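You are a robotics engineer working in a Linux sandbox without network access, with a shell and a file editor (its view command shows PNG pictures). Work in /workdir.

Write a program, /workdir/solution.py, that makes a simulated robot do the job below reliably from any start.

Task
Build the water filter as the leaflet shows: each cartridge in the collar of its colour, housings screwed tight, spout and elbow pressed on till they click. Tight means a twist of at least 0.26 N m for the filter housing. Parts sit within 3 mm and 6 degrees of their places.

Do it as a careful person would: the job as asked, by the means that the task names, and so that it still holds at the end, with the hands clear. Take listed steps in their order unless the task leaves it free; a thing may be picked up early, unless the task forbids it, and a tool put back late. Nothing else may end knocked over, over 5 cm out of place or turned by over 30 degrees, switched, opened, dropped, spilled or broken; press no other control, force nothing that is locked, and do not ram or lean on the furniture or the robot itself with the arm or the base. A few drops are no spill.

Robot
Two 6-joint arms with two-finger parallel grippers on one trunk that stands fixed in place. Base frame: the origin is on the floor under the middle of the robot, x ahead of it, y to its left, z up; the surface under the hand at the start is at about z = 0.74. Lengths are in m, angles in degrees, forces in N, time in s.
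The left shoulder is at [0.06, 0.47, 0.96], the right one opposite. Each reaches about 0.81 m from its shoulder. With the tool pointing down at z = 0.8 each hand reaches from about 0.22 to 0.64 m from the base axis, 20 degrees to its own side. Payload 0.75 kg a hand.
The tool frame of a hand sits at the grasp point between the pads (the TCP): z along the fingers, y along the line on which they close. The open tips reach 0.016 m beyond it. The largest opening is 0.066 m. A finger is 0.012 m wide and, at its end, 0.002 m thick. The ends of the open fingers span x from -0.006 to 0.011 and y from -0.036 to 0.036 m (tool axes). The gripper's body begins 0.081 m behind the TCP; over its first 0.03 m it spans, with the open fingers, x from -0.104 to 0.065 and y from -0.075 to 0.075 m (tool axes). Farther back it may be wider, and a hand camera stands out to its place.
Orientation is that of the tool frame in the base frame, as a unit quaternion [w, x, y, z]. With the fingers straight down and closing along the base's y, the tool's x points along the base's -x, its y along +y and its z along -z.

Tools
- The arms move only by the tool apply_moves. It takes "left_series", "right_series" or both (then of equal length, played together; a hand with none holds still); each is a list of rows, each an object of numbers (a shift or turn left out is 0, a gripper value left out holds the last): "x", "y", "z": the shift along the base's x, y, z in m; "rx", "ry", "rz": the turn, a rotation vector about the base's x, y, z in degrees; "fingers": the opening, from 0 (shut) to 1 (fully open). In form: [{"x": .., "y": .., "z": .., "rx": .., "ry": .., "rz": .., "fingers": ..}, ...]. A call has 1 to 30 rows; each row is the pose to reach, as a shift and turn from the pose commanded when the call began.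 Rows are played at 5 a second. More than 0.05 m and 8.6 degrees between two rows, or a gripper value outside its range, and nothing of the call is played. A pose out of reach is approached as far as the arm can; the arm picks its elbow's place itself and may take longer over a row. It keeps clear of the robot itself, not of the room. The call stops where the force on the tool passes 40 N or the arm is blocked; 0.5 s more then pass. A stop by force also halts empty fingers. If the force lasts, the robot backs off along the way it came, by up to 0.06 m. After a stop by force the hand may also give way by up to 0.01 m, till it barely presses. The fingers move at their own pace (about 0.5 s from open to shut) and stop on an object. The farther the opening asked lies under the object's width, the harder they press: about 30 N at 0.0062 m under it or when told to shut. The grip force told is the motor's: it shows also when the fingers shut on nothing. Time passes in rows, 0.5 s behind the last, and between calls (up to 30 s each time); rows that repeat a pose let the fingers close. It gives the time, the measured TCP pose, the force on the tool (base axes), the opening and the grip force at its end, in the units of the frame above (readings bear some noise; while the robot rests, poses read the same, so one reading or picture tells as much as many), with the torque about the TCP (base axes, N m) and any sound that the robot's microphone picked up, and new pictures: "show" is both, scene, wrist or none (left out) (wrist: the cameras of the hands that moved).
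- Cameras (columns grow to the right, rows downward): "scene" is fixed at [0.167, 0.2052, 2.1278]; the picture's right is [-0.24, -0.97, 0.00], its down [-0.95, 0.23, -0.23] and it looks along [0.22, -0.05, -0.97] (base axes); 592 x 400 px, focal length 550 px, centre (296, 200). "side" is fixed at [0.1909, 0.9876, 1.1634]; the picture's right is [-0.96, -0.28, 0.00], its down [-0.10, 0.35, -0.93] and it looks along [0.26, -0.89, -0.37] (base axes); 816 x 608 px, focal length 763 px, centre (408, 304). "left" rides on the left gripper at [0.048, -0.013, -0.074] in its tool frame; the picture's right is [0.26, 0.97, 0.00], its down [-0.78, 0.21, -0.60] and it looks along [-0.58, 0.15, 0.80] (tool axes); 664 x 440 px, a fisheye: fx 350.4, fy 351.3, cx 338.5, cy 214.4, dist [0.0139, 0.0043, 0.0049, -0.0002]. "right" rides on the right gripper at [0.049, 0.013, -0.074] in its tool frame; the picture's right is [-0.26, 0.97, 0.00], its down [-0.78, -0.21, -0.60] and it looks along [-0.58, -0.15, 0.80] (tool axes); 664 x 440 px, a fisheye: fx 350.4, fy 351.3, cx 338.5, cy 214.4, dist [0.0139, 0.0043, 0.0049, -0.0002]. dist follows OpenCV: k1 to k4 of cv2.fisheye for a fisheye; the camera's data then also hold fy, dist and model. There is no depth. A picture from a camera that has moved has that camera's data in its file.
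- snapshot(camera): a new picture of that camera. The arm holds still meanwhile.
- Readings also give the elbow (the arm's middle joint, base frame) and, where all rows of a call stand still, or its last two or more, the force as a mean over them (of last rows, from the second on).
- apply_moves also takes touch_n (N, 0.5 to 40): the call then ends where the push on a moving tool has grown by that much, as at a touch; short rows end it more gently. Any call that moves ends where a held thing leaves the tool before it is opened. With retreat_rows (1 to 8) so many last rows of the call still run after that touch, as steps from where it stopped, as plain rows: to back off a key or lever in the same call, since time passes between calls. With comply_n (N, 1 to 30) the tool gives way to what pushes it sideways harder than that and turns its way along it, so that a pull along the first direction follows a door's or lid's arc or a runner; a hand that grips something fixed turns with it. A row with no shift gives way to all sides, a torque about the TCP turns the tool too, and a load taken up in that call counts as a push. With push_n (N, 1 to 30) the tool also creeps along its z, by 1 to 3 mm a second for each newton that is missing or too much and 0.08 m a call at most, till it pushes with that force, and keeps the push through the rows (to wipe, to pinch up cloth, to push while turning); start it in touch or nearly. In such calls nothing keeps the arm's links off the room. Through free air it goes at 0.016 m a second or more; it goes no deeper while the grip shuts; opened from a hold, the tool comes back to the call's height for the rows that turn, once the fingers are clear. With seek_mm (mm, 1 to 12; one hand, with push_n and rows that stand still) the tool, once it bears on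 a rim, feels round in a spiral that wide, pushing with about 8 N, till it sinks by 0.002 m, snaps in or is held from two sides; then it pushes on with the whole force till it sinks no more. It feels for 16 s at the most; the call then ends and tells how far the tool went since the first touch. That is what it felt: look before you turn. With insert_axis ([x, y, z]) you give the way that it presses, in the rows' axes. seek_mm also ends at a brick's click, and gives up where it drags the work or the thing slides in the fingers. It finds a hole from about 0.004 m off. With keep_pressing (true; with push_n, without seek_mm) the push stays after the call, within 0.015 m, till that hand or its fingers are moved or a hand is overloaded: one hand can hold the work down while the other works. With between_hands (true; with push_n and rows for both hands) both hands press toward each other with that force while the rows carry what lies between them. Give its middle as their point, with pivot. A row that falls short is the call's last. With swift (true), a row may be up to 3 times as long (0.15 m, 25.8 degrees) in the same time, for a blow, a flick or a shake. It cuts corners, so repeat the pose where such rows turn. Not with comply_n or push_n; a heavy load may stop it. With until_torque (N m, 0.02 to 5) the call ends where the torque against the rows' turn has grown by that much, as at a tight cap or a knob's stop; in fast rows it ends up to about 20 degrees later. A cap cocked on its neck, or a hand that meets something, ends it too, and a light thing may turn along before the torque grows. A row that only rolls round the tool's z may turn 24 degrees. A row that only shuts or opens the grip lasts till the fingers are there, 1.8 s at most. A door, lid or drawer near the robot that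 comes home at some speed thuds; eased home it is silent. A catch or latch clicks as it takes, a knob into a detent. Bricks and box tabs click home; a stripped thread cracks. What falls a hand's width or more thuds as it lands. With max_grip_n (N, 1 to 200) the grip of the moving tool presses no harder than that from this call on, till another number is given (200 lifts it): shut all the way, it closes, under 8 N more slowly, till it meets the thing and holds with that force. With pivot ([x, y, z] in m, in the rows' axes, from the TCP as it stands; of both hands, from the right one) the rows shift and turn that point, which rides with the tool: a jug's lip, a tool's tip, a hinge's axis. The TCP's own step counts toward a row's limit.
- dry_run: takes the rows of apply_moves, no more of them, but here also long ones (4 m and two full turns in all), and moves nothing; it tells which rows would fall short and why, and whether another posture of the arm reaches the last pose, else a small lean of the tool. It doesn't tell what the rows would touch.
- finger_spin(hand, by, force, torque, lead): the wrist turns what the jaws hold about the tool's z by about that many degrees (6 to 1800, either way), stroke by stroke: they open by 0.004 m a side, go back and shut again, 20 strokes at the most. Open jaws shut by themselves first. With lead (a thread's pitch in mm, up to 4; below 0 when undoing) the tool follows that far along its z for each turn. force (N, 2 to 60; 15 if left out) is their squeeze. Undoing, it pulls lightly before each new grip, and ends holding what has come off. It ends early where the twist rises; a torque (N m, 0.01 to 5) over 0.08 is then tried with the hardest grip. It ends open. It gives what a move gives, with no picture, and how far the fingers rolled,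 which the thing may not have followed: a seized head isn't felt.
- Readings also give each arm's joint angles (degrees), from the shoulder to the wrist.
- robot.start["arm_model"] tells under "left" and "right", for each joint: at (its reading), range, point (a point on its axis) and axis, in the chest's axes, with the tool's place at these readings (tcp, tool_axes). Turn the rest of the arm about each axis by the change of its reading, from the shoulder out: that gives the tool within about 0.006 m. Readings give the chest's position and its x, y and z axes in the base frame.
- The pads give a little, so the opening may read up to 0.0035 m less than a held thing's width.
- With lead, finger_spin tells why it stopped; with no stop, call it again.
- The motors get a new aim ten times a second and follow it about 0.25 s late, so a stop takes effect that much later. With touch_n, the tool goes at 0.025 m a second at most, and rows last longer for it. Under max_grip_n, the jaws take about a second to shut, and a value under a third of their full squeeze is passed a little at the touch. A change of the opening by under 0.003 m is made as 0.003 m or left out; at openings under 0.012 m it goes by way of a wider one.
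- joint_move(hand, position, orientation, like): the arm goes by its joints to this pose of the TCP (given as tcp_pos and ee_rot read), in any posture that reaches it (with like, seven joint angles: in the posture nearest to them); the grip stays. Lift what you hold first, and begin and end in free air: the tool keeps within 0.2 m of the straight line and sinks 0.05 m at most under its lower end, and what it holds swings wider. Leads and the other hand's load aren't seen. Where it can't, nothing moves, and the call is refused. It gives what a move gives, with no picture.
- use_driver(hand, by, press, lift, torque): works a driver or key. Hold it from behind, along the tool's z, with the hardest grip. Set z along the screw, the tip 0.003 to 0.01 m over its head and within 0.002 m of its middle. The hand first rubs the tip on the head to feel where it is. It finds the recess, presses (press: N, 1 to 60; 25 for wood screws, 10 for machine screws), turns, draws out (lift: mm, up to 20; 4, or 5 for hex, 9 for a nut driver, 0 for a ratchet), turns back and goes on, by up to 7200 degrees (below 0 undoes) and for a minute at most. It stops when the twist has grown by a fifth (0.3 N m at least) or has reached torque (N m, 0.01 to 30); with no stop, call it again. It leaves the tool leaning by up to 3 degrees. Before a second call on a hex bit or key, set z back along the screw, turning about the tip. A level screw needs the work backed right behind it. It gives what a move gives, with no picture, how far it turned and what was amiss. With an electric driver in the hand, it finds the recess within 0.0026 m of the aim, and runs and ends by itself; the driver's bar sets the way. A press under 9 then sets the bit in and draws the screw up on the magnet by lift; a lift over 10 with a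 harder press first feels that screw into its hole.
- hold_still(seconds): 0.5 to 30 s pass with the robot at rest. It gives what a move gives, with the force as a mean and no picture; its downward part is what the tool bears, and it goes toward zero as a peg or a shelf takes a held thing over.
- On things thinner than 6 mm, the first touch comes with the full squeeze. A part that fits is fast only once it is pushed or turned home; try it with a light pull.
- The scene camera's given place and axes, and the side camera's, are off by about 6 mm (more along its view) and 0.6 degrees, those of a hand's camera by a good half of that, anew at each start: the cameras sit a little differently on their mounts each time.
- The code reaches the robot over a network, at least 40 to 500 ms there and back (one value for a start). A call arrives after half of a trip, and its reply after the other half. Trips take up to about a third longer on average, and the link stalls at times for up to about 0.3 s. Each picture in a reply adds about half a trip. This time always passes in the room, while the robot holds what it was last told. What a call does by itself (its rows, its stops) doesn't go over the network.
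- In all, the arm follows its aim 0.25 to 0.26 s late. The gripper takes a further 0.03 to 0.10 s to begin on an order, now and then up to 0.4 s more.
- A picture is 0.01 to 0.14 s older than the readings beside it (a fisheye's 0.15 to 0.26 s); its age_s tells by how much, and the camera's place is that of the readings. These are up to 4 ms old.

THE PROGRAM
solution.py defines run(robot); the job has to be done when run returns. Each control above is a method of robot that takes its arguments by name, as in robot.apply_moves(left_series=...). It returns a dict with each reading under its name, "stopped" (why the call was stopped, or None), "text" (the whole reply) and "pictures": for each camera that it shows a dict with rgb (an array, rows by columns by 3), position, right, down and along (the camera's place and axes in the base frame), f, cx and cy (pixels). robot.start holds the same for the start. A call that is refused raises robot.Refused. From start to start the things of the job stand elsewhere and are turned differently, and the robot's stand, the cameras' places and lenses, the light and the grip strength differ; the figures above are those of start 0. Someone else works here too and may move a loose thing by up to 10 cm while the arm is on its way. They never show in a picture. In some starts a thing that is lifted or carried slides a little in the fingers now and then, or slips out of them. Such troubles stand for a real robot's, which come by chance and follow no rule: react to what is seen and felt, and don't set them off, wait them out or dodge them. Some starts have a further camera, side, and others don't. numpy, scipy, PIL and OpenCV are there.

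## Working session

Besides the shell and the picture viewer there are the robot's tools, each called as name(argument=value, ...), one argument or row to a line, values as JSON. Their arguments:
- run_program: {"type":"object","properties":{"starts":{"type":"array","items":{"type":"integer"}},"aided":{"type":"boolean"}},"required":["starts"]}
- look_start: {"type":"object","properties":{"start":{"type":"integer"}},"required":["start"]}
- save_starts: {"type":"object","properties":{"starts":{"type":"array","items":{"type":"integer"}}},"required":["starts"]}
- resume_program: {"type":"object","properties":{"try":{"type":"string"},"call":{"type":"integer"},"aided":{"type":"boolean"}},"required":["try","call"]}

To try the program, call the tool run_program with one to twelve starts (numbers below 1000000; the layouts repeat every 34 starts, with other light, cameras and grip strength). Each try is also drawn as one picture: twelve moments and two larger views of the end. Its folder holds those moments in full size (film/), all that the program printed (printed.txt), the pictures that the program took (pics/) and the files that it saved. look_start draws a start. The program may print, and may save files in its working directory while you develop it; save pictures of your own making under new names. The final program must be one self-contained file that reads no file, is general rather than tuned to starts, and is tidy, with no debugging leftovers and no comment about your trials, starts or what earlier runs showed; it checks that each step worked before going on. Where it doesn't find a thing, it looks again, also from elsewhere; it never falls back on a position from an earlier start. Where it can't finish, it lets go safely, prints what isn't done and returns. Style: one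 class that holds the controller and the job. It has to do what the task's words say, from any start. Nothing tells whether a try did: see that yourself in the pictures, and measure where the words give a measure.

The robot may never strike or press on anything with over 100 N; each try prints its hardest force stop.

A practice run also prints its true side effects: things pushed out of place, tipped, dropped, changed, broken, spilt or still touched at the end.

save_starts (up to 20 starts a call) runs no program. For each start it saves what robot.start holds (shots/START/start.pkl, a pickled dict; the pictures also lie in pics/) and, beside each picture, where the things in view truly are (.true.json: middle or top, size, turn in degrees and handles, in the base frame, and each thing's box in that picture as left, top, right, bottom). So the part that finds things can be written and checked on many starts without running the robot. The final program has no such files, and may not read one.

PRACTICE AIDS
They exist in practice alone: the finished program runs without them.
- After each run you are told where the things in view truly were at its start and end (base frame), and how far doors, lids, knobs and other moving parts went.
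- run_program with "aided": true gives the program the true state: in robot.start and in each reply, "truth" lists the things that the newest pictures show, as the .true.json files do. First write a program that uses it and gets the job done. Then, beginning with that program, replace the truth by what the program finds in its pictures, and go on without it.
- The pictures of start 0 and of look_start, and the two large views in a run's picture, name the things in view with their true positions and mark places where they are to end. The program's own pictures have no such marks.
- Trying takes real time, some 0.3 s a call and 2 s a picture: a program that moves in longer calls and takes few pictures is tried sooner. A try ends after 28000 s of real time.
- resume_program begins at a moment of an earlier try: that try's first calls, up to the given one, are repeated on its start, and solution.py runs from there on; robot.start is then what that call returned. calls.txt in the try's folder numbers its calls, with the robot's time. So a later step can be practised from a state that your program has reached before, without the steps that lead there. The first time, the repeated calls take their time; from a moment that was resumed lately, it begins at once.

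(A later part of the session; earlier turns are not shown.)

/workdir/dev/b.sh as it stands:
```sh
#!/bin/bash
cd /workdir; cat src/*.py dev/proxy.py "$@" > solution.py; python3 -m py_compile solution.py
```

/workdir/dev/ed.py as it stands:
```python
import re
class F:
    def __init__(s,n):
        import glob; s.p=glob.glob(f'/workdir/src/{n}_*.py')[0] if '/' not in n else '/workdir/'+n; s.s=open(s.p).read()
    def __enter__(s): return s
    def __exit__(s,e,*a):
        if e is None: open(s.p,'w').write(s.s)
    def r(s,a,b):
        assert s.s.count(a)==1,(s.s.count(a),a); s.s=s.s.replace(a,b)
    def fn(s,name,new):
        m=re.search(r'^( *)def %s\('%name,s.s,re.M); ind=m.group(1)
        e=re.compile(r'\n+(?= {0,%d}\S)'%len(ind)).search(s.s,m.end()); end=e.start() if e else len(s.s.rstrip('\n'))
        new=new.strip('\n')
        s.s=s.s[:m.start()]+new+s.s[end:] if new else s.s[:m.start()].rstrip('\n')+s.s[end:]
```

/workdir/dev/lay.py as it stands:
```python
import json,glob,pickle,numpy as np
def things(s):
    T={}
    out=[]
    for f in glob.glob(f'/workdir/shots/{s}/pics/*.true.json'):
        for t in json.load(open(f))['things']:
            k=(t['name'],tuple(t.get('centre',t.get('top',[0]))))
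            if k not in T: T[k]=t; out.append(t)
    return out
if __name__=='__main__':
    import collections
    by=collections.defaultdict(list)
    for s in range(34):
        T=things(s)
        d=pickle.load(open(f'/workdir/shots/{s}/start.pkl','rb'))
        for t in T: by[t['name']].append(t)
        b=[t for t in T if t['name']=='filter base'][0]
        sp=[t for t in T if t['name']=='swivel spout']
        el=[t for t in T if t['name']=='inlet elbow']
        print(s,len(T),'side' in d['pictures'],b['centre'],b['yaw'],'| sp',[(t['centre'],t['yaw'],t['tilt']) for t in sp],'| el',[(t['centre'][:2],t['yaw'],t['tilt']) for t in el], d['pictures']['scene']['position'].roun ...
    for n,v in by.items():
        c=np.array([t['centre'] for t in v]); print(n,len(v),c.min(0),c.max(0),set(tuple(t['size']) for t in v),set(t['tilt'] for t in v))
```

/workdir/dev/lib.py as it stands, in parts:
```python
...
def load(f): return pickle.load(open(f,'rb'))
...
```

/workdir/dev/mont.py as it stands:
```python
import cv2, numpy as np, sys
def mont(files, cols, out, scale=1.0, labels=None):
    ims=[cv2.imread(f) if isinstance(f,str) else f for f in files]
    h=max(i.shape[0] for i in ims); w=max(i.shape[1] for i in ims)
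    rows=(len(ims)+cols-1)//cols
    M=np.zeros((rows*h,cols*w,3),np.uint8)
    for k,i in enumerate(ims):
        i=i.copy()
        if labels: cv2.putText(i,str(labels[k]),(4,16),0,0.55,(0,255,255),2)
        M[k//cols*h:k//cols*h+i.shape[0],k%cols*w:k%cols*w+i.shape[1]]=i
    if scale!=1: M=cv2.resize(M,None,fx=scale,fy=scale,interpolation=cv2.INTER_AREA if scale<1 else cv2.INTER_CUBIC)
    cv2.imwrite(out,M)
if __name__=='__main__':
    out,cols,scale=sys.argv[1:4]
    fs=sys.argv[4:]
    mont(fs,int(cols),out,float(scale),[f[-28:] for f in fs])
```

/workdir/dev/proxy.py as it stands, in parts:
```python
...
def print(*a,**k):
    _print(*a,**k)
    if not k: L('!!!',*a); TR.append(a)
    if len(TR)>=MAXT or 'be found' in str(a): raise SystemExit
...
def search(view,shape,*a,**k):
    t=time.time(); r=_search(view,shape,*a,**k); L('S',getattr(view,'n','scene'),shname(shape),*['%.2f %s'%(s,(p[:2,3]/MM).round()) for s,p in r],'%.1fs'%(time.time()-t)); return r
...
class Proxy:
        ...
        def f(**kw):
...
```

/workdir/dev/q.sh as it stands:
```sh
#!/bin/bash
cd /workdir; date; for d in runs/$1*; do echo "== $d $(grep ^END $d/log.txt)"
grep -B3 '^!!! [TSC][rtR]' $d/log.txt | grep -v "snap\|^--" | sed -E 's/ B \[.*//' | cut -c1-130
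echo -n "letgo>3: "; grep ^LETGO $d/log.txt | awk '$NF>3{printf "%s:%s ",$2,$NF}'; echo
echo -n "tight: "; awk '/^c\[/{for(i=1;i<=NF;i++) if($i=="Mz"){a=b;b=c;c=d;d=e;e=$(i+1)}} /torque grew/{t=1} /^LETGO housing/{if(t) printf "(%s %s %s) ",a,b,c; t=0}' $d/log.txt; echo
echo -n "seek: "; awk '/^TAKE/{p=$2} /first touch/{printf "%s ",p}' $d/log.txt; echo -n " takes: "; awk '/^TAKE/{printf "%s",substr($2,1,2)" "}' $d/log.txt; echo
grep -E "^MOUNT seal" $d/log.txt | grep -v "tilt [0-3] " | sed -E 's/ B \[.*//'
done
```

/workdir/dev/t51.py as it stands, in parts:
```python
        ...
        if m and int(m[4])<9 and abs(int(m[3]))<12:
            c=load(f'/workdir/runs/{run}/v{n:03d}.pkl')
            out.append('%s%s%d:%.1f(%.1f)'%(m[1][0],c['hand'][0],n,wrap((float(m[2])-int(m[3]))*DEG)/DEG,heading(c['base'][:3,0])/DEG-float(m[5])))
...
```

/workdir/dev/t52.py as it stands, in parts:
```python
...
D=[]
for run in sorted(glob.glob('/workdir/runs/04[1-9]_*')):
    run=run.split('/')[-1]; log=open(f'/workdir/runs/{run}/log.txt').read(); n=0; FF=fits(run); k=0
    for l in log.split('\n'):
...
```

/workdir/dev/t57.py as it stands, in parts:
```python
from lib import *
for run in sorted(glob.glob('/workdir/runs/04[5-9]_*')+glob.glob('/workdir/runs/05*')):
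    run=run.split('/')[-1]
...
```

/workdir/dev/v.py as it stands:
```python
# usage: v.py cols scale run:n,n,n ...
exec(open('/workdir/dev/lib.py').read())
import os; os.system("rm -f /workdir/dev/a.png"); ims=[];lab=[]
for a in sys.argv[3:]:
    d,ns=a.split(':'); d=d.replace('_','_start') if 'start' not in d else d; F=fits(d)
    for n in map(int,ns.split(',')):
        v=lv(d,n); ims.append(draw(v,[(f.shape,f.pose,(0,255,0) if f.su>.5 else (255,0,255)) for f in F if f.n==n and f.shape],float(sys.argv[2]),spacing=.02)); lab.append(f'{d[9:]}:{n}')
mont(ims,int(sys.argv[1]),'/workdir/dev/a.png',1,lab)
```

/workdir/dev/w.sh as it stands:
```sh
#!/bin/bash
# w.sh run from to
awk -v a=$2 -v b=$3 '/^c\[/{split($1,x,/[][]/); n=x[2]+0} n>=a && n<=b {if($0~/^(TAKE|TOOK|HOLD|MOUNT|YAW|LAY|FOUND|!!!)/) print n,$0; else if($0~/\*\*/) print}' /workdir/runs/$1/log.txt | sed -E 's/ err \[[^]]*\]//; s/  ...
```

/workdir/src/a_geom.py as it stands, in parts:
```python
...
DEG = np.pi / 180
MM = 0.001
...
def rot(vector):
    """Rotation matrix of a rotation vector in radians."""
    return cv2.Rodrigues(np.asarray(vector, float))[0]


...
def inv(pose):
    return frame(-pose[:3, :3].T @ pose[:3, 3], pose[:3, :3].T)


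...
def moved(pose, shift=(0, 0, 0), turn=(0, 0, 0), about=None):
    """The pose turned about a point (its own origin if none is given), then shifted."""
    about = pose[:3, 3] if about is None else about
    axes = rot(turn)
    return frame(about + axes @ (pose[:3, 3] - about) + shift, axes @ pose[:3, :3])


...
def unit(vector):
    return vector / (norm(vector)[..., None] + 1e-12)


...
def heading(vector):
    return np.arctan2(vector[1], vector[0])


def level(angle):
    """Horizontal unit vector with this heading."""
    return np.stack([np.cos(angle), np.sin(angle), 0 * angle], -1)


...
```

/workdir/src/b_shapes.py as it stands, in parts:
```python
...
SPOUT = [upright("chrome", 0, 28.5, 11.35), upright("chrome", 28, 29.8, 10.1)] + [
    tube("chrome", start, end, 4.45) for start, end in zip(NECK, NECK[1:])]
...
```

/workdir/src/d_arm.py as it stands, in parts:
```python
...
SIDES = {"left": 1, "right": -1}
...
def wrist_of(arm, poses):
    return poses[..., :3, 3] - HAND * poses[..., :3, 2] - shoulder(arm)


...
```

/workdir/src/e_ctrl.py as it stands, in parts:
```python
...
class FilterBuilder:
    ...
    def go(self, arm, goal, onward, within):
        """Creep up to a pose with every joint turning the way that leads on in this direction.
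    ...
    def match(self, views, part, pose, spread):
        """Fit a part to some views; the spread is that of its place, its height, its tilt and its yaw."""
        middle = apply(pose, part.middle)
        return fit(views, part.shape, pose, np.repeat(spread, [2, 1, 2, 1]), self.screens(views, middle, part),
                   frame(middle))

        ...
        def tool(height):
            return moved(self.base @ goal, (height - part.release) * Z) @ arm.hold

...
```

```bash
cd /workdir; n=$(awk '/^c\[/{split($1,x,/[][]/); n=x[2]} /^MOUNT housing/{m=n} END{print m}' runs/051_start29/log.txt); dev/w.sh 051_start29 $n 730 125 | grep -v "MOUNT spout False\|YAW"; ls runs/051_start29/state* | sed 's/.*state//' | tr '\n' ' '; dev/w.sh 051_start30 0 700 125 | grep -B3 "didn't"
```

```text
484 MOUNT housing True [-0.5 -0.4 0.2 0.1 -0. 43.2] true [0.1 -0.3] foot 32 yaw 267 tilt 0 B [0.437, 0.142] -87.0
486 TAKE spout right tilt -2 z139 [50. 46. -0. -3. 43. -52.]
494 TOOK w9.0 true [166.8 -49.3] foot -7 yaw 49 tilt 93 B [0.437, 0.142] -87.0
494 LAY [305.4 -137.9 752.8]
496 HOLD spout tilt 97.8 true [45.1 -117. ] foot 13 yaw -18 tilt 94 B [0.437, 0.142] -87.0
506 FOUND spout [307.9 -137.3 750.2] [-0. 1. -0.1] true [48. -119.2] foot -7 yaw -1 tilt 93 B [0.437, 0.142] -87.0
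506 TAKE spout right tilt 45 z21 [65. 72. -41. -21. 99. 159.]
513 TOOK w22.3 true [48. -119.2] foot -7 yaw 8 tilt 93 B [0.437, 0.142] -87.0
516 HOLD spout tilt 0.8 true [27.6 6.1] foot 57 yaw 108 tilt 1 B [0.437, 0.142] -87.0
c[519] r 3 6 4 [0, 0, -1] t1060 25.5s [441.6 -8.3 801.6] F [-3. -5. 2.] Mz 0.12 w22.0/34 ** first touch: [0.0008, -0.0003, -0
520 HOLD spout tilt 11.2 true [18.7 27.6] foot 35 yaw 115 tilt 14 B [0.437, 0.142] -87.0
520 !!! Trying again: the spout didn't go in.
520 LAY [305.4 -137.9 752.8]
523 HOLD spout tilt 90.1 true [49.1 -117.2] foot 6 yaw -82 tilt 92 B [0.437, 0.142] -87.0
533 FOUND spout [306.6 -138.7 750.2] [0. 1. -0.1] true [51.1 -118.3] foot -7 yaw -3 tilt 93 B [0.437, 0.142] -87.0
533 TAKE spout right tilt 45 z21 [64. 73. -42. -20. 100. 160.]
539 TOOK w22.0 true [51.1 -117.3] foot -7 yaw 8 tilt 93 B [0.437, 0.142] -87.0
542 HOLD spout tilt 1.3 true [27.5 5.1] foot 57 yaw 107 tilt 1 B [0.437, 0.142] -87.0
c[545] r 3 6 4 [0, 0, -1] t1157 29.6s [441.6 -7.7 804.1] F [-3. -3. 1.] Mz 0.16 w22.0/32 ** first touch: [0.0016, 0.0001, -0.
546 HOLD spout tilt 10.4 true [18.6 26.6] foot 35 yaw 113 tilt 13 B [0.437, 0.142] -87.0
546 !!! Trying again: the spout didn't go in.
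546 LAY [305.4 -137.9 752.8]
549 HOLD spout tilt 91.5 true [51. -119.3] foot 4 yaw -71 tilt 94 B [0.437, 0.142] -87.0
559 FOUND spout [307.2 -138. 750.3] [0. 1. -0.1] true [50.1 -118.3] foot -7 yaw -2 tilt 93 B [0.437, 0.142] -87.0
559 TAKE spout right tilt 45 z21 [65. 73. -42. -21. 100. 161.]
566 TOOK w22.0 true [50.1 -117.3] foot -7 yaw 2 tilt 93 B [0.437, 0.142] -87.0
569 HOLD spout tilt 1.4 true [25.5 5.2] foot 59 yaw 108 tilt 0 B [0.437, 0.142] -87.0
c[582] r 3 6 4 [0, 0, -1] t1274 17.7s [440.4 -8.2 803. ] F [-3. -4. 2.] Mz 0.07 w22.0/33 ** first touch: [0.0001, -0.0011, -0
583 HOLD spout tilt 8.7 true [19.5 24.5] foot 35 yaw 115 tilt 11 B [0.437, 0.142] -87.0
583 !!! Trying again: the spout didn't go in.
583 LAY [305.4 -137.9 752.8]
586 HOLD spout tilt 93.0 true [50.1 -118.3] foot 4 yaw -72 tilt 94 B [0.437, 0.142] -87.0
596 FOUND spout [305.6 -138.6 750.4] [0. 1. -0.1] true [51. -119.3] foot -7 yaw -2 tilt 93 B [0.437, 0.142] -87.0
596 TAKE spout right tilt 45 z21 [65. 72. -42. -21. 100. 161.]
603 TOOK w22.3 true [50.1 -118.3] foot -7 yaw -2 tilt 93 B [0.437, 0.142] -87.0
606 HOLD spout tilt 1.2 true [24.6 7.2] foot 56 yaw 109 tilt 0 B [0.437, 0.142] -87.0
c[613] r 3 6 4 [0, 0, -1] t1386 23.8s [440.2 -8.3 803. ] F [-1. -2. 0.] Mz 0.04 w22.0/33 ** first touch: [0.0015, -0.0006, -0
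614 HOLD spout tilt 10.5 true [18.6 26.6] foot 35 yaw 116 tilt 13 B [0.437, 0.142] -87.0
614 !!! Trying again: the spout didn't go in.
614 LAY [305.4 -137.9 752.8]
617 HOLD spout tilt 93.2 true [51.1 -118.3] foot 6 yaw -80 tilt 93 B [0.437, 0.142] -87.0
627 FOUND spout [303.1 -139.2 750.3] [0. 1. -0.] true [50.9 -121.3] foot -7 yaw -3 tilt 93 B [0.437, 0.142] -87.0
627 TAKE spout right tilt 45 z21 [64. 72. -41. -19. 100. 161.]
635 TOOK w22.3 true [51. -120.3] foot -7 yaw 7 tilt 93 B [0.437, 0.142] -87.0
638 HOLD spout tilt 0.9 true [25.5 5.2] foot 58 yaw 107 tilt 1 B [0.437, 0.142] -87.0
c[646] r 3 6 4 [0, 0, -1] t1489 20.9s [440.4 -8.2 802.3] F [-2. -3. 2.] Mz 0.11 w22.0/33 ** first touch: [0.001, -0.0003, -0.
647 HOLD spout tilt 8.7 true [20.4 22.5] foot 36 yaw 112 tilt 11 B [0.437, 0.142] -87.0
647 !!! Trying again: the spout didn't go in.
647 LAY [305.4 -137.9 752.8]
650 HOLD spout tilt 91.4 true [52. -119.4] foot 6 yaw -73 tilt 93 B [0.437, 0.142] -87.0
660 FOUND spout [306.6 -138.6 750.8] [0. 1. -0.1] true [51. -119.3] foot -7 yaw -2 tilt 93 B [0.437, 0.142] -87.0
660 TAKE spout right tilt 46 z21 [65. 73. -42. -21. 100. 161.]
666 TOOK w22.0 true [51.1 -118.3] foot -7 yaw 0 tilt 93 B [0.437, 0.142] -87.0
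669 HOLD spout tilt 0.8 true [25.7 8.2] foot 58 yaw 110 tilt 1 B [0.437, 0.142] -87.0
c[676] r 3 6 4 [0, 0, -1] t1605 33.2s [441.3 -7.8 803.6] F [-2. 0. 3.] Mz 0.12 w22.0/33 ** first touch: [0.002, -0.0001, -0.0
677 HOLD spout tilt 10.5 true [18.6 26.6] foot 35 yaw 116 tilt 13 B [0.437, 0.142] -87.0
677 !!! Trying again: the spout didn't go in.
677 LAY [305.4 -137.9 752.8]
680 HOLD spout tilt 91.6 true [49. -119.2] foot -1 yaw -77 tilt 94 B [0.437, 0.142] -87.0
690 FOUND spout [308.4 -139.1 749.9] [-0. 1. -0.1] true [50.1 -118.3] foot -7 yaw -2 tilt 93 B [0.437, 0.142] -87.0
690 TAKE spout right tilt 45 z21 [64. 72. -42. -21. 100. 160.]
697 TOOK w22.3 true [50.1 -117.3] foot -7 yaw 5 tilt 93 B [0.437, 0.142] -87.0
700 HOLD spout tilt 1.4 true [27.6 6.1] foot 57 yaw 108 tilt 0 B [0.437, 0.142] -87.0
c[705] r 3 6 4 [0, 0, -1] t1714 14.8s [438.3 -8.5 801. ] F [-2. -5. 2.] Mz 0.06 w22.0/33 ** first touch: [0.0004, -0.0013, -0
706 HOLD spout tilt 6.4 true [21.2 18.4] foot 35 yaw 111 tilt 8 B [0.437, 0.142] -87.0
712 MOUNT spout True [-0.8 1.1 0.9 -5.5 7.6 115.7] true [21.2 18.4] foot 35 yaw 112 tilt 8 B [0.437, 0.142] -87.0
712 TAKE spout right tilt 42 z153 [33. 63. -59. 42. 81. -90.]
722 TOOK w7.9 true [19.3 20.5] foot 35 yaw 114 tilt 9 B [0.437, 0.142] -87.0
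727 MOUNT spout True [-1.5 -0.1 1.8 3.5 0.5 0.1] true [0.6 -30.6] foot 28 yaw -2 tilt 4 B [0.437, 0.142] -87.0
727 TAKE spout left tilt 15 z122 [-55. 63. -62. 11. 79. -43.]
027.pkl 053.pkl 066.pkl 088.pkl 103.pkl 121.pkl 136.pkl 155.pkl 178.pkl 200.pkl 219.pkl 245.pkl 284.pkl 297.pkl 323.pkl 357.pkl 394.pkl 486.pkl 500.pkl 527.pkl 553.pkl 590.pkl 621.pkl 654.pkl 684.pkl 706.pkl 762.pkl 779.pkl 502 HOLD spout tilt 0.5 true [23. 5.6] foot 57 yaw 103 tilt 1 B [0.445, 0.074] -94.0
c[508] r 3 6 4 [0, 0, -1] t901 28.0s [421.6 -64.4 803.5] F [-1. -2. -0.] Mz 0.07 w22.3/22 ** first touch: [0.0011, 0.0002, -0
509 HOLD spout tilt 9.9 true [20. 19.4] foot 37 yaw 102 tilt 12 B [0.445, 0.074] -94.0
509 !!! Trying again: the spout didn't go in.
--
536 HOLD spout tilt 4.0 true [19.5 13.4] foot 56 yaw 118 tilt 5 B [0.445, 0.074] -94.0
c[540] r 3 6 4 [0, 0, -1] t1004 33.7s [420.6 -67.9 800.3] F [1. -1. -0.] Mz 0.02 w22.3/22 ** first touch: [0.0021, 0.001, -0.
541 HOLD spout tilt 12.9 true [12.4 28.9] foot 37 yaw 116 tilt 16 B [0.445, 0.074] -94.0
541 !!! Trying again: the spout didn't go in.
```

```bash
cd /workdir/dev && cat > t58.py <<'EOF'
from lib import *
np.set_printoptions(precision=1)
for run in sorted(glob.glob('/workdir/runs/04[1-9]_*')+glob.glob('/workdir/runs/05*')):
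    run=run.split('/')[-1]; log=open(f'/workdir/runs/{run}/log.txt').read().split('\n'); n=0; last=None; seek=None
    for l in log:
        if l.startswith('c['): n=int(l[2:l.index(']')])
        if l.startswith('go'): g=np.array(l[l.index('[')+1:l.index(']')].split(),float)
        if 'first touch' in l: seek=np.array(eval(re.search(r'touch: (\[.*?\])',l)[1]))/MM,g,re.search(r' w\S+/(\d+)',l)[1]
        if l.startswith('TAKE'): seek=None
        m=re.match(r'HOLD (spout|elbow) tilt (\S+) true \[(.*?)\] foot (\S+) yaw (\S+) tilt (\S+) err \[(.*?)\]',l)
        if m:
            c=load(f'/workdir/runs/{run}/v{n:03d}.pkl'); T=inv(c['base'])@c['tool']; fw=unit(T[:3,2]*[1,1,0]); W=unit(c['tool'][:3,2]*[1,1,0])
            mid=rot(float(m[5])*DEG*Z)@([0,-24.6,0] if m[1]=='spout' else [0,7.5,0])
            off=(np.append(np.array(m[3].split(),float),0)-mid)@fw; err=np.array(m[7].split(),float)@fw
            if seek and m[1]==sys.argv[1]: print(run[:3],run[9:],n,'camup' if T[2,0]>0 else 'dn','tl%.0f'%(np.arccos(-T[2,2])/DEG),'N'+seek[2],'before: true %.1f err %.1f tilt %s'%last,'go %.1f seek %.1f dz %.1f'%(seek[1][:3]@W,seek[0]@W,seek[0][2]),'after: %.1f tilt %s foot %s'%(off,m[6],m[4]))
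            seek=None; last=off,err,m[6]
EOF
python3 t58.py spout; python3 v.py 2 1 051_29:516,520
```

```text
041 12 533 camup tl51 N34 before: true -2.0 err 0.2 tilt 1 go 0.5 seek 0.7 dz -0.4 after: 0.5 tilt 0 foot 31
041 14 524 camup tl43 N33 before: true -3.5 err -2.5 tilt 1 go 0.4 seek 0.7 dz -10.3 after: -6.5 tilt 6 foot 35
042 13 551 camup tl47 N25 before: true -4.7 err -3.0 tilt 1 go 0.2 seek -0.0 dz -12.7 after: 2.0 tilt 2 foot 29
042 15 479 camup tl49 N29 before: true 1.5 err -1.4 tilt 1 go -0.1 seek -0.2 dz -13.8 after: -0.7 tilt 2 foot 31
046 16 499 camup tl52 N24 before: true -0.3 err -0.4 tilt 3 go 0.3 seek -0.6 dz -2.0 after: -0.7 tilt 0 foot 30
046 17 529 camup tl49 N24 before: true 4.3 err -0.7 tilt 1 go 0.5 seek -1.2 dz -12.5 after: 2.5 tilt 3 foot 31
046 18 607 camup tl48 N29 before: true -5.0 err -1.4 tilt 1 go -0.1 seek -0.1 dz -12.6 after: 0.3 tilt 1 foot 31
047 20 567 camup tl48 N25 before: true -4.6 err -1.9 tilt 1 go 0.5 seek 1.0 dz -5.2 after: 16.4 tilt 13 foot 36
047 20 708 camup tl49 N25 before: true -1.9 err -2.7 tilt 0 go 0.8 seek -4.3 dz -15.5 after: 0.6 tilt 1 foot 30
047 22 720 camup tl46 N33 before: true -5.3 err -2.3 tilt 1 go 0.5 seek 0.4 dz -12.8 after: 1.1 tilt 1 foot 31
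047 23 547 camup tl48 N33 before: true -3.3 err -3.3 tilt 1 go 1.7 seek -0.8 dz -0.7 after: -1.0 tilt 2 foot 30
048 19 595 camup tl48 N33 before: true -1.6 err -3.0 tilt 1 go 0.0 seek 0.1 dz -13.1 after: 3.7 tilt 2 foot 31
048 21 606 camup tl50 N31 before: true -0.7 err -1.7 tilt 2 go 0.3 seek -0.3 dz -11.9 after: 5.0 tilt 4 foot 32
048 21 729 camup tl48 N31 before: true -4.9 err -1.8 tilt 2 go -0.4 seek 0.1 dz -12.0 after: -1.1 tilt 1 foot 31
048 21 852 camup tl52 N31 before: true -5.5 err 5.2 tilt 2 go -0.0 seek 1.0 dz -4.0 after: -0.3 tilt 1 foot 31
048 24 501 camup tl53 N31 before: true 0.2 err 3.5 tilt 2 go -0.1 seek -0.0 dz -1.1 after: -1.9 tilt 3 foot 30
048 9 495 camup tl48 N33 before: true -1.1 err -1.6 tilt 1 go 0.3 seek -0.1 dz -13.4 after: 0.7 tilt 1 foot 31
049 25 909 camup tl49 N30 before: true -1.6 err -3.0 tilt 1 go 0.6 seek -0.5 dz -6.2 after: 0.5 tilt 0 foot 30
049 26 580 camup tl48 N33 before: true -1.7 err -3.1 tilt 0 go 1.3 seek -3.7 dz -1.6 after: -1.2 tilt 0 foot 30
049 27 590 dn tl69 N33 before: true -1.2 err -2.7 tilt 0 go 0.5 seek -1.7 dz -0.6 after: 0.3 tilt 2 foot 29
049 28 730 camup tl48 N33 before: true -2.9 err -5.0 tilt 1 go 0.9 seek -3.9 dz -15.4 after: -1.8 tilt 2 foot 30
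051 29 520 camup tl49 N34 before: true -2.6 err -2.4 tilt 1 go 0.2 seek 0.7 dz -5.1 after: 17.5 tilt 14 foot 35
051 29 546 camup tl48 N32 before: true -3.0 err -1.8 tilt 1 go 0.1 seek 1.6 dz -4.9 after: 17.5 tilt 13 foot 35
051 29 583 camup tl48 N33 before: true -2.9 err -3.6 tilt 0 go 1.5 seek -0.2 dz -6.2 after: 14.3 tilt 11 foot 35
051 29 614 camup tl48 N33 before: true -1.1 err -2.9 tilt 0 go 0.0 seek 1.2 dz -5.7 after: 16.2 tilt 13 foot 35
051 29 647 camup tl48 N33 before: true -2.4 err -1.6 tilt 1 go 0.0 seek 0.9 dz -5.4 after: 13.4 tilt 11 foot 36
051 29 677 camup tl48 N33 before: true -0.9 err -3.9 tilt 1 go 0.1 seek 1.9 dz -5.2 after: 16.2 tilt 13 foot 35
051 29 706 camup tl47 N33 before: true -2.5 err -1.6 tilt 0 go 0.4 seek 0.0 dz -7.0 after: 9.7 tilt 8 foot 35
051 30 509 camup tl49 N22 before: true 0.3 err -0.1 tilt 1 go 0.6 seek 1.1 dz -4.0 after: 14.8 tilt 12 foot 37
051 30 541 camup tl53 N22 before: true 2.7 err 0.4 tilt 5 go 0.4 seek 2.3 dz -4.4 after: 20.6 tilt 16 foot 37
051 30 579 camup tl50 N22 before: true 0.1 err -0.1 tilt 0 go 2.0 seek -5.3 dz -15.3 after: -3.5 tilt 3 foot 31
051 31 515 camup tl49 N31 before: true -1.8 err 2.1 tilt 2 go 0.2 seek -0.3 dz -11.8 after: 5.0 tilt 4 foot 33
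051 32 461 camup tl47 N27 before: true -2.4 err -1.5 tilt 0 go 0.4 seek 1.0 dz -2.0 after: 0.1 tilt 1 foot 31
```

View /workdir/dev/a.png

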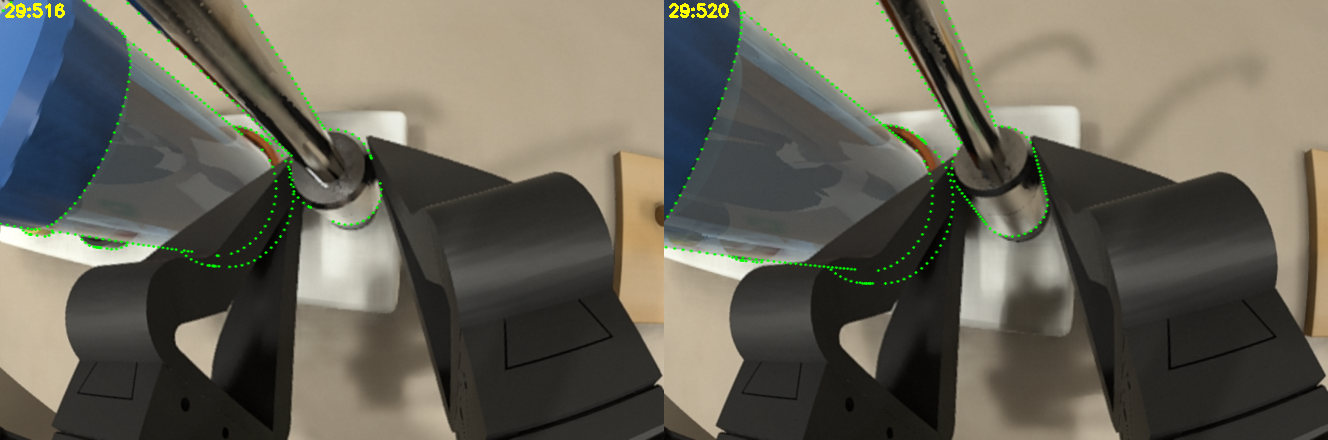

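```bash
cd /workdir/dev && cat > t59.py <<'EOF'
from lib import *
np.set_printoptions(precision=1)
R={'spout':[],'elbow':[]}
for run in sorted(glob.glob('/workdir/runs/04[1-9]_*')+glob.glob('/workdir/runs/05*')):
    run=run.split('/')[-1]; log=open(f'/workdir/runs/{run}/log.txt').read().split('\n'); n=0; seek=None; tcp=None
    for l in log:
        if l.startswith('c['):
            n=int(l[2:l.index(']')]); m=re.search(r's \[(.*?)\] F',l)
            if m: prev,tcp=tcp,np.array(m[1].split(),float)
        if l.startswith('go'): g=np.array(l[l.index('[')+1:l.index(']')].split(),float)
        if 'first touch' in l: seek=np.array(eval(re.search(r'touch: (\[.*?\])',l)[1]))/MM,tcp-(prev-g[:3])
        if l.startswith('TAKE'): seek=None
        m=re.match(r'HOLD (spout|elbow) tilt (\S+) true \[(.*?)\] foot (\S+) yaw (\S+) tilt (\S+) err \[(.*?)\]',l)
        if m and seek:
            c=load(f'/workdir/runs/{run}/v{n:03d}.pkl'); W=unit(c['tool'][:3,2]*[1,1,0]); S=np.cross(Z,W)*SIDES[c['hand']]
            Rd=unit((c['tool'][:3,3]-[.06,.47*SIDES[c['hand']],0])*[1,1,0])
            t=seek[1]-seek[0]; R[m[1]].append('%s%s az%3.0f touch %4.1f %4.1f end %4.1f %4.1f tilt %s'%(run[9:],c['hand'][0],np.arccos(Rd@W)/DEG,t@W,t@S,seek[1]@W,seek[1]@S,m[6])); seek=None
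for k,r in R.items():
    print(k)
    for i in range(0,len(r),3): print(' | '.join(r[i:i+3]))
EOF
python3 t59.py
```

```text
spout
12r az 81 touch -0.8  1.1 end -0.1  0.8 tilt 0 | 14r az 37 touch  1.0  0.3 end  1.7 -0.6 tilt 6 | 13r az 73 touch  0.6  0.4 end  0.5  0.1 tilt 2
15l az 65 touch  0.3 -0.1 end  0.0  1.5 tilt 2 | 16r az 28 touch  1.3  0.6 end  0.6  0.4 tilt 0 | 17l az 61 touch -0.8 -0.8 end -2.0 -0.2 tilt 3
18r az 82 touch  0.4  0.5 end  0.3  0.1 tilt 1 | 20r az 21 touch  1.5 -0.6 end  2.5 -0.2 tilt 13 | 20r az 42 touch  2.8  1.1 end -1.5 -1.7 tilt 1
22r az104 touch  0.0  0.8 end  0.4  0.3 tilt 1 | 23l az 55 touch  0.8  0.8 end  0.0  2.8 tilt 2 | 19r az 38 touch  1.5 -0.9 end  1.6  0.3 tilt 2
21r az 72 touch  1.3  2.1 end  1.0  0.1 tilt 4 | 21r az 72 touch -0.5  0.5 end -0.5  0.2 tilt 1 | 21r az 73 touch  0.7  0.0 end  1.7  0.3 tilt 1
24r az 68 touch  0.2  0.8 end  0.2 -0.6 tilt 3 | 9l az 76 touch  0.3 -1.7 end  0.2 -0.7 tilt 1 | 25r az 16 touch  1.9 -0.2 end  1.4 -0.0 tilt 0
26r az 32 touch  2.5 -0.2 end -1.2 -0.5 tilt 0 | 27r az 43 touch  1.1 -1.1 end -0.6  0.5 tilt 2 | 28r az 28 touch  2.6 -1.7 end -1.2  2.0 tilt 2
29r az 33 touch  1.4  0.2 end  2.1  0.8 tilt 14 | 29r az 33 touch  1.4 -0.1 end  2.9  0.3 tilt 13 | 29r az 33 touch  2.0 -0.4 end  1.8  0.7 tilt 11
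29r az 33 touch  1.0 -0.1 end  2.2  0.9 tilt 13 | 29r az 33 touch  1.3 -0.0 end  2.1  0.6 tilt 11 | 29r az 34 touch  1.1 -0.7 end  3.0 -0.0 tilt 13
29r az 33 touch  0.8 -1.0 end  0.8  0.4 tilt 8 | 30r az 37 touch  0.8 -1.2 end  1.9 -1.2 tilt 12 | 30r az 23 touch  1.0 -1.2 end  3.3 -1.3 tilt 16
30r az 23 touch  2.7  0.4 end -2.6 -0.2 tilt 3 | 31l az 65 touch  0.7 -0.2 end  0.4  1.4 tilt 4 | 32r az 66 touch  2.0  0.1 end  3.0 -0.2 tilt 1
elbow
12l az 15 touch  0.8 -0.2 end -0.3 -1.2 tilt 3 | 14l az115 touch  0.0  1.7 end -0.1  1.7 tilt 3 | 15l az124 touch -0.3 -1.0 end  0.1 -1.8 tilt 3
13l az 82 touch -0.2  1.1 end -1.1 -0.7 tilt 1 | 16l az 24 touch -0.2  1.0 end  2.0  1.2 tilt 2 | 17l az 16 touch  0.2 -0.8 end  0.2 -1.1 tilt 5
18l az 27 touch  0.2  0.7 end -0.1  0.6 tilt 5 | 20l az 38 touch  1.2 -0.4 end -0.5 -1.6 tilt 1 | 22l az 68 touch  0.4  0.7 end  0.6 -0.5 tilt 4
23l az 34 touch  0.4  0.2 end -0.0  0.9 tilt 1 | 19l az 84 touch -0.4  0.7 end  1.0 -0.8 tilt 4 | 21l az 74 touch  1.4  0.3 end  1.4 -0.4 tilt 2
24l az 72 touch  1.0 -0.2 end  1.0 -0.2 tilt 3 | 9l az 26 touch -1.5  0.4 end -4.5 -1.4 tilt 2 | 25l az104 touch -2.0  1.4 end -1.2 -0.6 tilt 3
27l az116 touch  0.7  1.1 end  0.8  0.4 tilt 2 | 28l az 13 touch  1.1 -0.6 end  1.0 -0.6 tilt 2 | 26l az 15 touch  0.1  0.8 end  0.3  0.9 tilt 0
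29l az126 touch  0.2  0.7 end  1.5  1.2 tilt 3 | 30l az126 touch -0.4  0.5 end  1.3 -0.1 tilt 7 | 31l az126 touch -1.3  0.7 end  1.4 -2.3 tilt 1
32l az119 touch -0.7 -0.4 end  0.1 -0.8 tilt 1
```

```bash
cd /workdir/dev && cat > e7.py <<'EOF'
from ed import *
with F('e') as f:
    f.r('''            self.go(arm, tool(part.entry + 0.004), -Z, 0.8)
''','''            drift = CREEP * (part.shape is SPOUT) * level(heading(wrist_of(arm, arm.pose)))
            self.go(arm, moved(tool(part.entry + 0.004), part.allowance - drift), -Z, 0.8)
''')
    f.r('''                goal = None
                continue
''','''                part.allowance = part.allowance / 2 - 0.008 * part.pose[:3, 2] * [1, 1, 0]  # it leans the way it missed
                goal = None
                continue
''')
with F('src/dd_parts.py') as f:
    f.r('''        margin=0.008 if shape is SPOUT else 0.003, pose=None, lost=True, early_moves=0, mounted=False, done=False)''',
        '''        margin=0.008 if shape is SPOUT else 0.003, allowance=np.zeros(3), early_moves=0,
        pose=None, lost=True, mounted=False, done=False)''')
with F('d') as f:
    f.r('''STIFFNESS =''','''CREEP = 0.0013                                          # how far a stretched arm strays outward as it feels its way down
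STIFFNESS =''')
EOF
python3 e7.py; ./b.sh; ./q.sh 051 | grep -v "^F\|^HOLD\|^!!!\|^c\["
```

```text
== runs/051_start29 END real 3254
letgo>3: 
tight: (0.19 -0.16 0.82) (0.19 -0.41 0.93) (0.12 -0.37 0.82) 
seek: spout spout spout spout spout spout spout elbow  takes: se se se or ye bl ce ce ce ho ho ho ho ho ho ho sp sp sp sp sp sp sp sp sp sp el 
== runs/051_start30 END real 2216
letgo>3: 
tight: (-0.11 0.67 1.02) (0.08 -0.48 0.85) (0.14 -0.65 0.7) 
seek: spout spout spout elbow  takes: se se se bl ye or ce ce ce ho ho ho ho ho ho sp sp sp sp sp sp el 
== runs/051_start31 END real 1998
letgo>3: 
tight: (-0.47 0.63 0.8) (0.1 -0.4 0.76) (-0.72 0.47 0.99) 
seek: spout elbow  takes: se se se or ye bl ce ce ce ho ho ho ho ho ho ho sp sp sp sp el el 
== runs/051_start32 END real 2234
S 526 elbow 0.00 [534. 425.] 0.00 [554. 449.] 0.0s
letgo>3: 
tight: (0.21 -0.28 0.79) (-0.44 0.59 0.87) (-0.79 0.51 0.97) 
seek: spout elbow  takes: se se or se or bl ye ce ce ce ho ho ho ho ho ho sp sp sp sp sp el el el 
```

```bash
cd /workdir && wc src/*.py && cat src/a_geom.py src/b_shapes.py
```

```text
  173   838  6250 src/a_geom.py
   37   397  2776 src/b_shapes.py
  312  2249 17508 src/c_vision.py
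  133   925  6368 src/d_arm.py
   98   830  5772 src/dd_parts.py
  928  6040 51575 src/e_ctrl.py
 1681 11279 90249 total
import itertools
import re
from types import SimpleNamespace

import cv2
import numpy as np
from scipy.ndimage import maximum_filter
from scipy.optimize import least_squares, linear_sum_assignment, nnls
from scipy.spatial.transform import Rotation

DEG = np.pi / 180
MM = 0.001
UNITS = np.array([MM] * 3 + [DEG] * 3)
X, Y, Z = np.eye(3)

TABLE = 0.74
BENCH = np.array([0.49, 0.1, TABLE])        # middle of the part of the table that the hands reach
BENCH_REACH = np.array([0.3, 0.52])


# ---------------------------------------------------------------- geometry

def rot(vector):
    """Rotation matrix of a rotation vector in radians."""
    return cv2.Rodrigues(np.asarray(vector, float))[0]


def rotvec(matrix):
    return Rotation.from_matrix(matrix).as_rotvec()


def frame(position=(0, 0, 0), axes=np.eye(3)):
    pose = np.eye(4)
    pose[:3, :3], pose[:3, 3] = axes, position
    return pose


def inv(pose):
    return frame(-pose[:3, :3].T @ pose[:3, 3], pose[:3, :3].T)


def apply(pose, points):
    return np.asarray(points) @ pose[:3, :3].T + pose[:3, 3]


def apply_each(poses, points):
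    return points @ poses[:, :3, :3].transpose(0, 2, 1) + poses[:, None, :3, 3]


def moved(pose, shift=(0, 0, 0), turn=(0, 0, 0), about=None):
    """The pose turned about a point (its own origin if none is given), then shifted."""
    about = pose[:3, 3] if about is None else about
    axes = rot(turn)
    return frame(about + axes @ (pose[:3, 3] - about) + shift, axes @ pose[:3, :3])


def gap(start, end):
    """Shift and rotation vector that lead from one pose to another."""
    return np.r_[end[:3, 3] - start[:3, 3], rotvec(end[:3, :3] @ start[:3, :3].T)]


def norm(vector):
    return np.linalg.norm(vector, axis=-1)


def unit(vector):
    return vector / (norm(vector)[..., None] + 1e-12)


def wrap(angle):
    return (angle + np.pi) % (2 * np.pi) - np.pi


def heading(vector):
    return np.arctan2(vector[1], vector[0])


def level(angle):
    """Horizontal unit vector with this heading."""
    return np.stack([np.cos(angle), np.sin(angle), 0 * angle], -1)


def swing(start, end):
    """Smallest rotation vector that turns one direction into another."""
    axis = np.cross(start, end)
    return unit(axis) * np.arctan2(norm(axis), start @ end)


def spins(angles):
    """Poses turned by these angles round the vertical."""
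    return np.array([frame(axes=rot(angle * Z)) for angle in angles])


def turns(count):
    return spins(np.arange(count) * 2 * np.pi / count)


def ramp(value, zero, one):
    return np.clip((value - zero) / (one - zero), 0, 1)


def tube(colour, start, end, radius, bore=0.0):
    """A solid or hollow cylinder of one colour, given in millimetres. A shape is a list of these."""
    start, end = np.array(start) * MM, np.array(end) * MM
    pose = frame(start, rot(swing(Z, unit(end - start + 1e-9 * X))))
    return SimpleNamespace(colour=colour, radius=radius * MM, bore=bore * MM, length=norm(end - start),
                           pose=pose, into=inv(pose), ends=np.array([start, end]))


def upright(colour, bottom, top, radius, bore=0.0, x=0.0):
    return tube(colour, (x, 0, bottom), (x, 0, top), radius, bore)


def placed(shape, pose):
    """A shape taken to a pose."""
    return [tube(piece.colour, *apply(pose, piece.ends) / MM, piece.radius / MM, piece.bore / MM) for piece in shape]


def ray_hits(piece, eye, rays):
    """Distance along each ray to a tube, infinite where it is missed."""
    eye, rays = apply(piece.into, eye), rays @ piece.pose[:3, :3] + 1e-12
    ends = np.sort([-eye[2] / rays[:, 2], (piece.length - eye[2]) / rays[:, 2]], 0)
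    flat = rays[:, 0] ** 2 + rays[:, 1] ** 2
    middle = -(rays[:, :2] @ eye[:2]) / flat
    miss = eye[:2] @ eye[:2] - middle ** 2 * flat
    outer, inner = (np.sqrt(np.maximum(r ** 2 - miss, 0) / flat) for r in (piece.radius, piece.bore))
    near = np.maximum(ends[0], middle - outer)
    near = np.where(abs(near - middle) < inner, middle + inner, near)
    return np.where((near < np.minimum(ends[1], middle + outer)) & (near > 0), near, np.inf)


def rims(piece, eye, spacing):
    """Points and tangents of every line that may bound a tube as seen from the eye."""
    eye = apply(piece.into, eye)
    step = spacing * norm(eye - Z * piece.length / 2)
    points, tangents = [], []
    for radius, z in itertools.product({piece.radius, piece.bore} - {0}, (0, piece.length)):
        angles = np.linspace(0, 2 * np.pi, int(np.clip(6.3 * radius / step, 8, 120)), endpoint=False)
        points.append(radius * level(angles) + z * Z)
        tangents.append(level(angles + np.pi / 2))
    if norm(eye[:2]) > piece.radius:
        count = int(np.clip(piece.length / step, 1, 60))
        heights = (np.arange(count)[:, None] + 0.5) / count * piece.length
        for side in (-1, 1):
            angle = heading(eye) + side * np.arccos(piece.radius / norm(eye[:2]))
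            points.append(piece.radius * level(angle) + heights * Z)
            tangents.append(np.tile(Z, (count, 1)))
    return apply(piece.pose, np.vstack(points)), np.vstack(tangents) @ piece.pose[:3, :3].T


def distance(shape, pose, points):
    """Distance from points to a shape, negative inside it."""
    points, least = apply(inv(pose), points), np.inf
    for piece in shape:
        local = apply(piece.into, points)
        out = norm(local[..., :2])
        aside = np.maximum(out - piece.radius, piece.bore - out if piece.bore else -1)
        beyond = abs(local[..., 2] - piece.length / 2) - piece.length / 2
        least = np.minimum(least, np.hypot(aside.clip(0), beyond.clip(0)) + np.maximum(aside, beyond).clip(max=0))
    return least


def skin(shape, spacing=0.02):
    """Points all over a shape."""
    circle = level(np.arange(12) * 30 * DEG)
    return np.vstack([apply(piece.pose, piece.radius * circle + z * Z) for piece in shape
                      for z in np.linspace(0, piece.length, int(piece.length / spacing) + 2)])


def grid(centre, reach, step):
    """Level grid of points round a centre; the reach is one length, or one each for x and y."""
    xs, ys = (np.arange(-round(r / step), round(r / step) + 1) * step for r in np.broadcast_to(reach, 2))
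    return centre + xs[:, None, None] * X + ys[:, None] * Y


# ---------------------------------------------------------------- the parts

COLLARS = {"yellow": -0.082, "black": 0.0, "orange": 0.082}     # along the base, inlet to outlet
STUB = 0.143                                                    # inlet and outlet, from the base's middle
DECK = 0.026                                                    # top of the base's slab

BASE = [upright(colour, *size, x=x / MM) for colour, x in (("blue", -STUB), ("plain", STUB))
        for size in ((26, 29.5, 12), (29.5, 44.5, 6))] + [
    piece for colour, x in COLLARS.items() for piece in (
        upright(colour, 26, 36, 33.05, 28.4, x / MM), upright(colour, 36, 37.4, 33.05, 31.4, x / MM),
        upright("plain", 26, 44, 7, x=x / MM))]
SLAB = [tube("white", (-165, side * y, 26 - radius), (165, side * y, 26 - radius), radius)
        for side in (1, -1) for y, radius in ((11, 13), (33, 13), (43, 3))]
SEAL = [upright("red", 1, 5, 28.05, 21.7)]
RING = [upright("green", 1.6, 10.4, 22.6, 7.4), upright("green", 0, 12, 21.1, 8.7)]
HOUSING = [upright("glass", 0, 94.5, 27.8), upright("blue", 94.5, 112.5, 28.3), upright("blue", 112, 117, 25.3)]
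ELBOW = [upright("blue", 0, 29.8, 11.4), tube("blue", (0, 0, 21), (0, 26.3, 21), 4.5)]
CARTRIDGES = {colour: [upright("plain", 0, 8, 20.5), upright(colour, 8, 92, 20.2), upright("grey", 92, 99.5, 20.5),
                       upright("white", 99.5, 99.51, 20.5), upright("white", 99.51, 111, 6.5)] for colour in COLLARS}
NECK = [(0, 0, 29), (0, 0, 132.5), (0, -7, 145), (0, -20.5, 151.5), (0, -40, 150), (0, -50.5, 143.5), (0, -56, 130),
        (0, -56, 111)]
SPOUT = [upright("chrome", 0, 28.5, 11.35), upright("chrome", 28, 29.8, 10.1)] + [
    tube("chrome", start, end, 4.45) for start, end in zip(NECK, NECK[1:])]

# Straight edges of one finger in the tool frame, for a shut gripper, and its two convex pieces.
FINGER_EDGES = MM * np.array([[(9.1, 2.9, 15.3), (16.4, 17.7, -20.2)], [(0.6, -0.1, 16), (7.4, 0, 16)],
                              [(-20.4, 5.35, -38.7), (-1.5, 0.1, 14.2)]])
FINGER_PIECES = MM * np.array([
    [(9, 0, 16), (9, 2.5, 16), (-1, 0, 16), (-1, 2.5, 16), (21, 5, -42), (21, 27, -42), (-23, 6, -45), (-23, 28, -45)],
    [(28, 5, -42), (28, 29, -42), (30, 6, -62), (30, 36, -62), (-23, 6, -45), (-23, 29, -45), (-25, 6, -70), (-25, 40, -70)]])
PAD = MM * np.array([4, 0, 9])                                  # where the fingers bear on a part
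HAND_BODY = MM * np.array([*itertools.product((-30, 0, 30), range(-75, 76, 25), (-78, -110)),
                           *itertools.product((48, 67), (-28, 0, 28), (-70, -100)),
                           *itertools.product((-112, -90, -60), (-25, 0, 25), (-80, -115)),
                           *itertools.product((-45, 0, 45), (-40, 0, 40), (-150, -200))])
```

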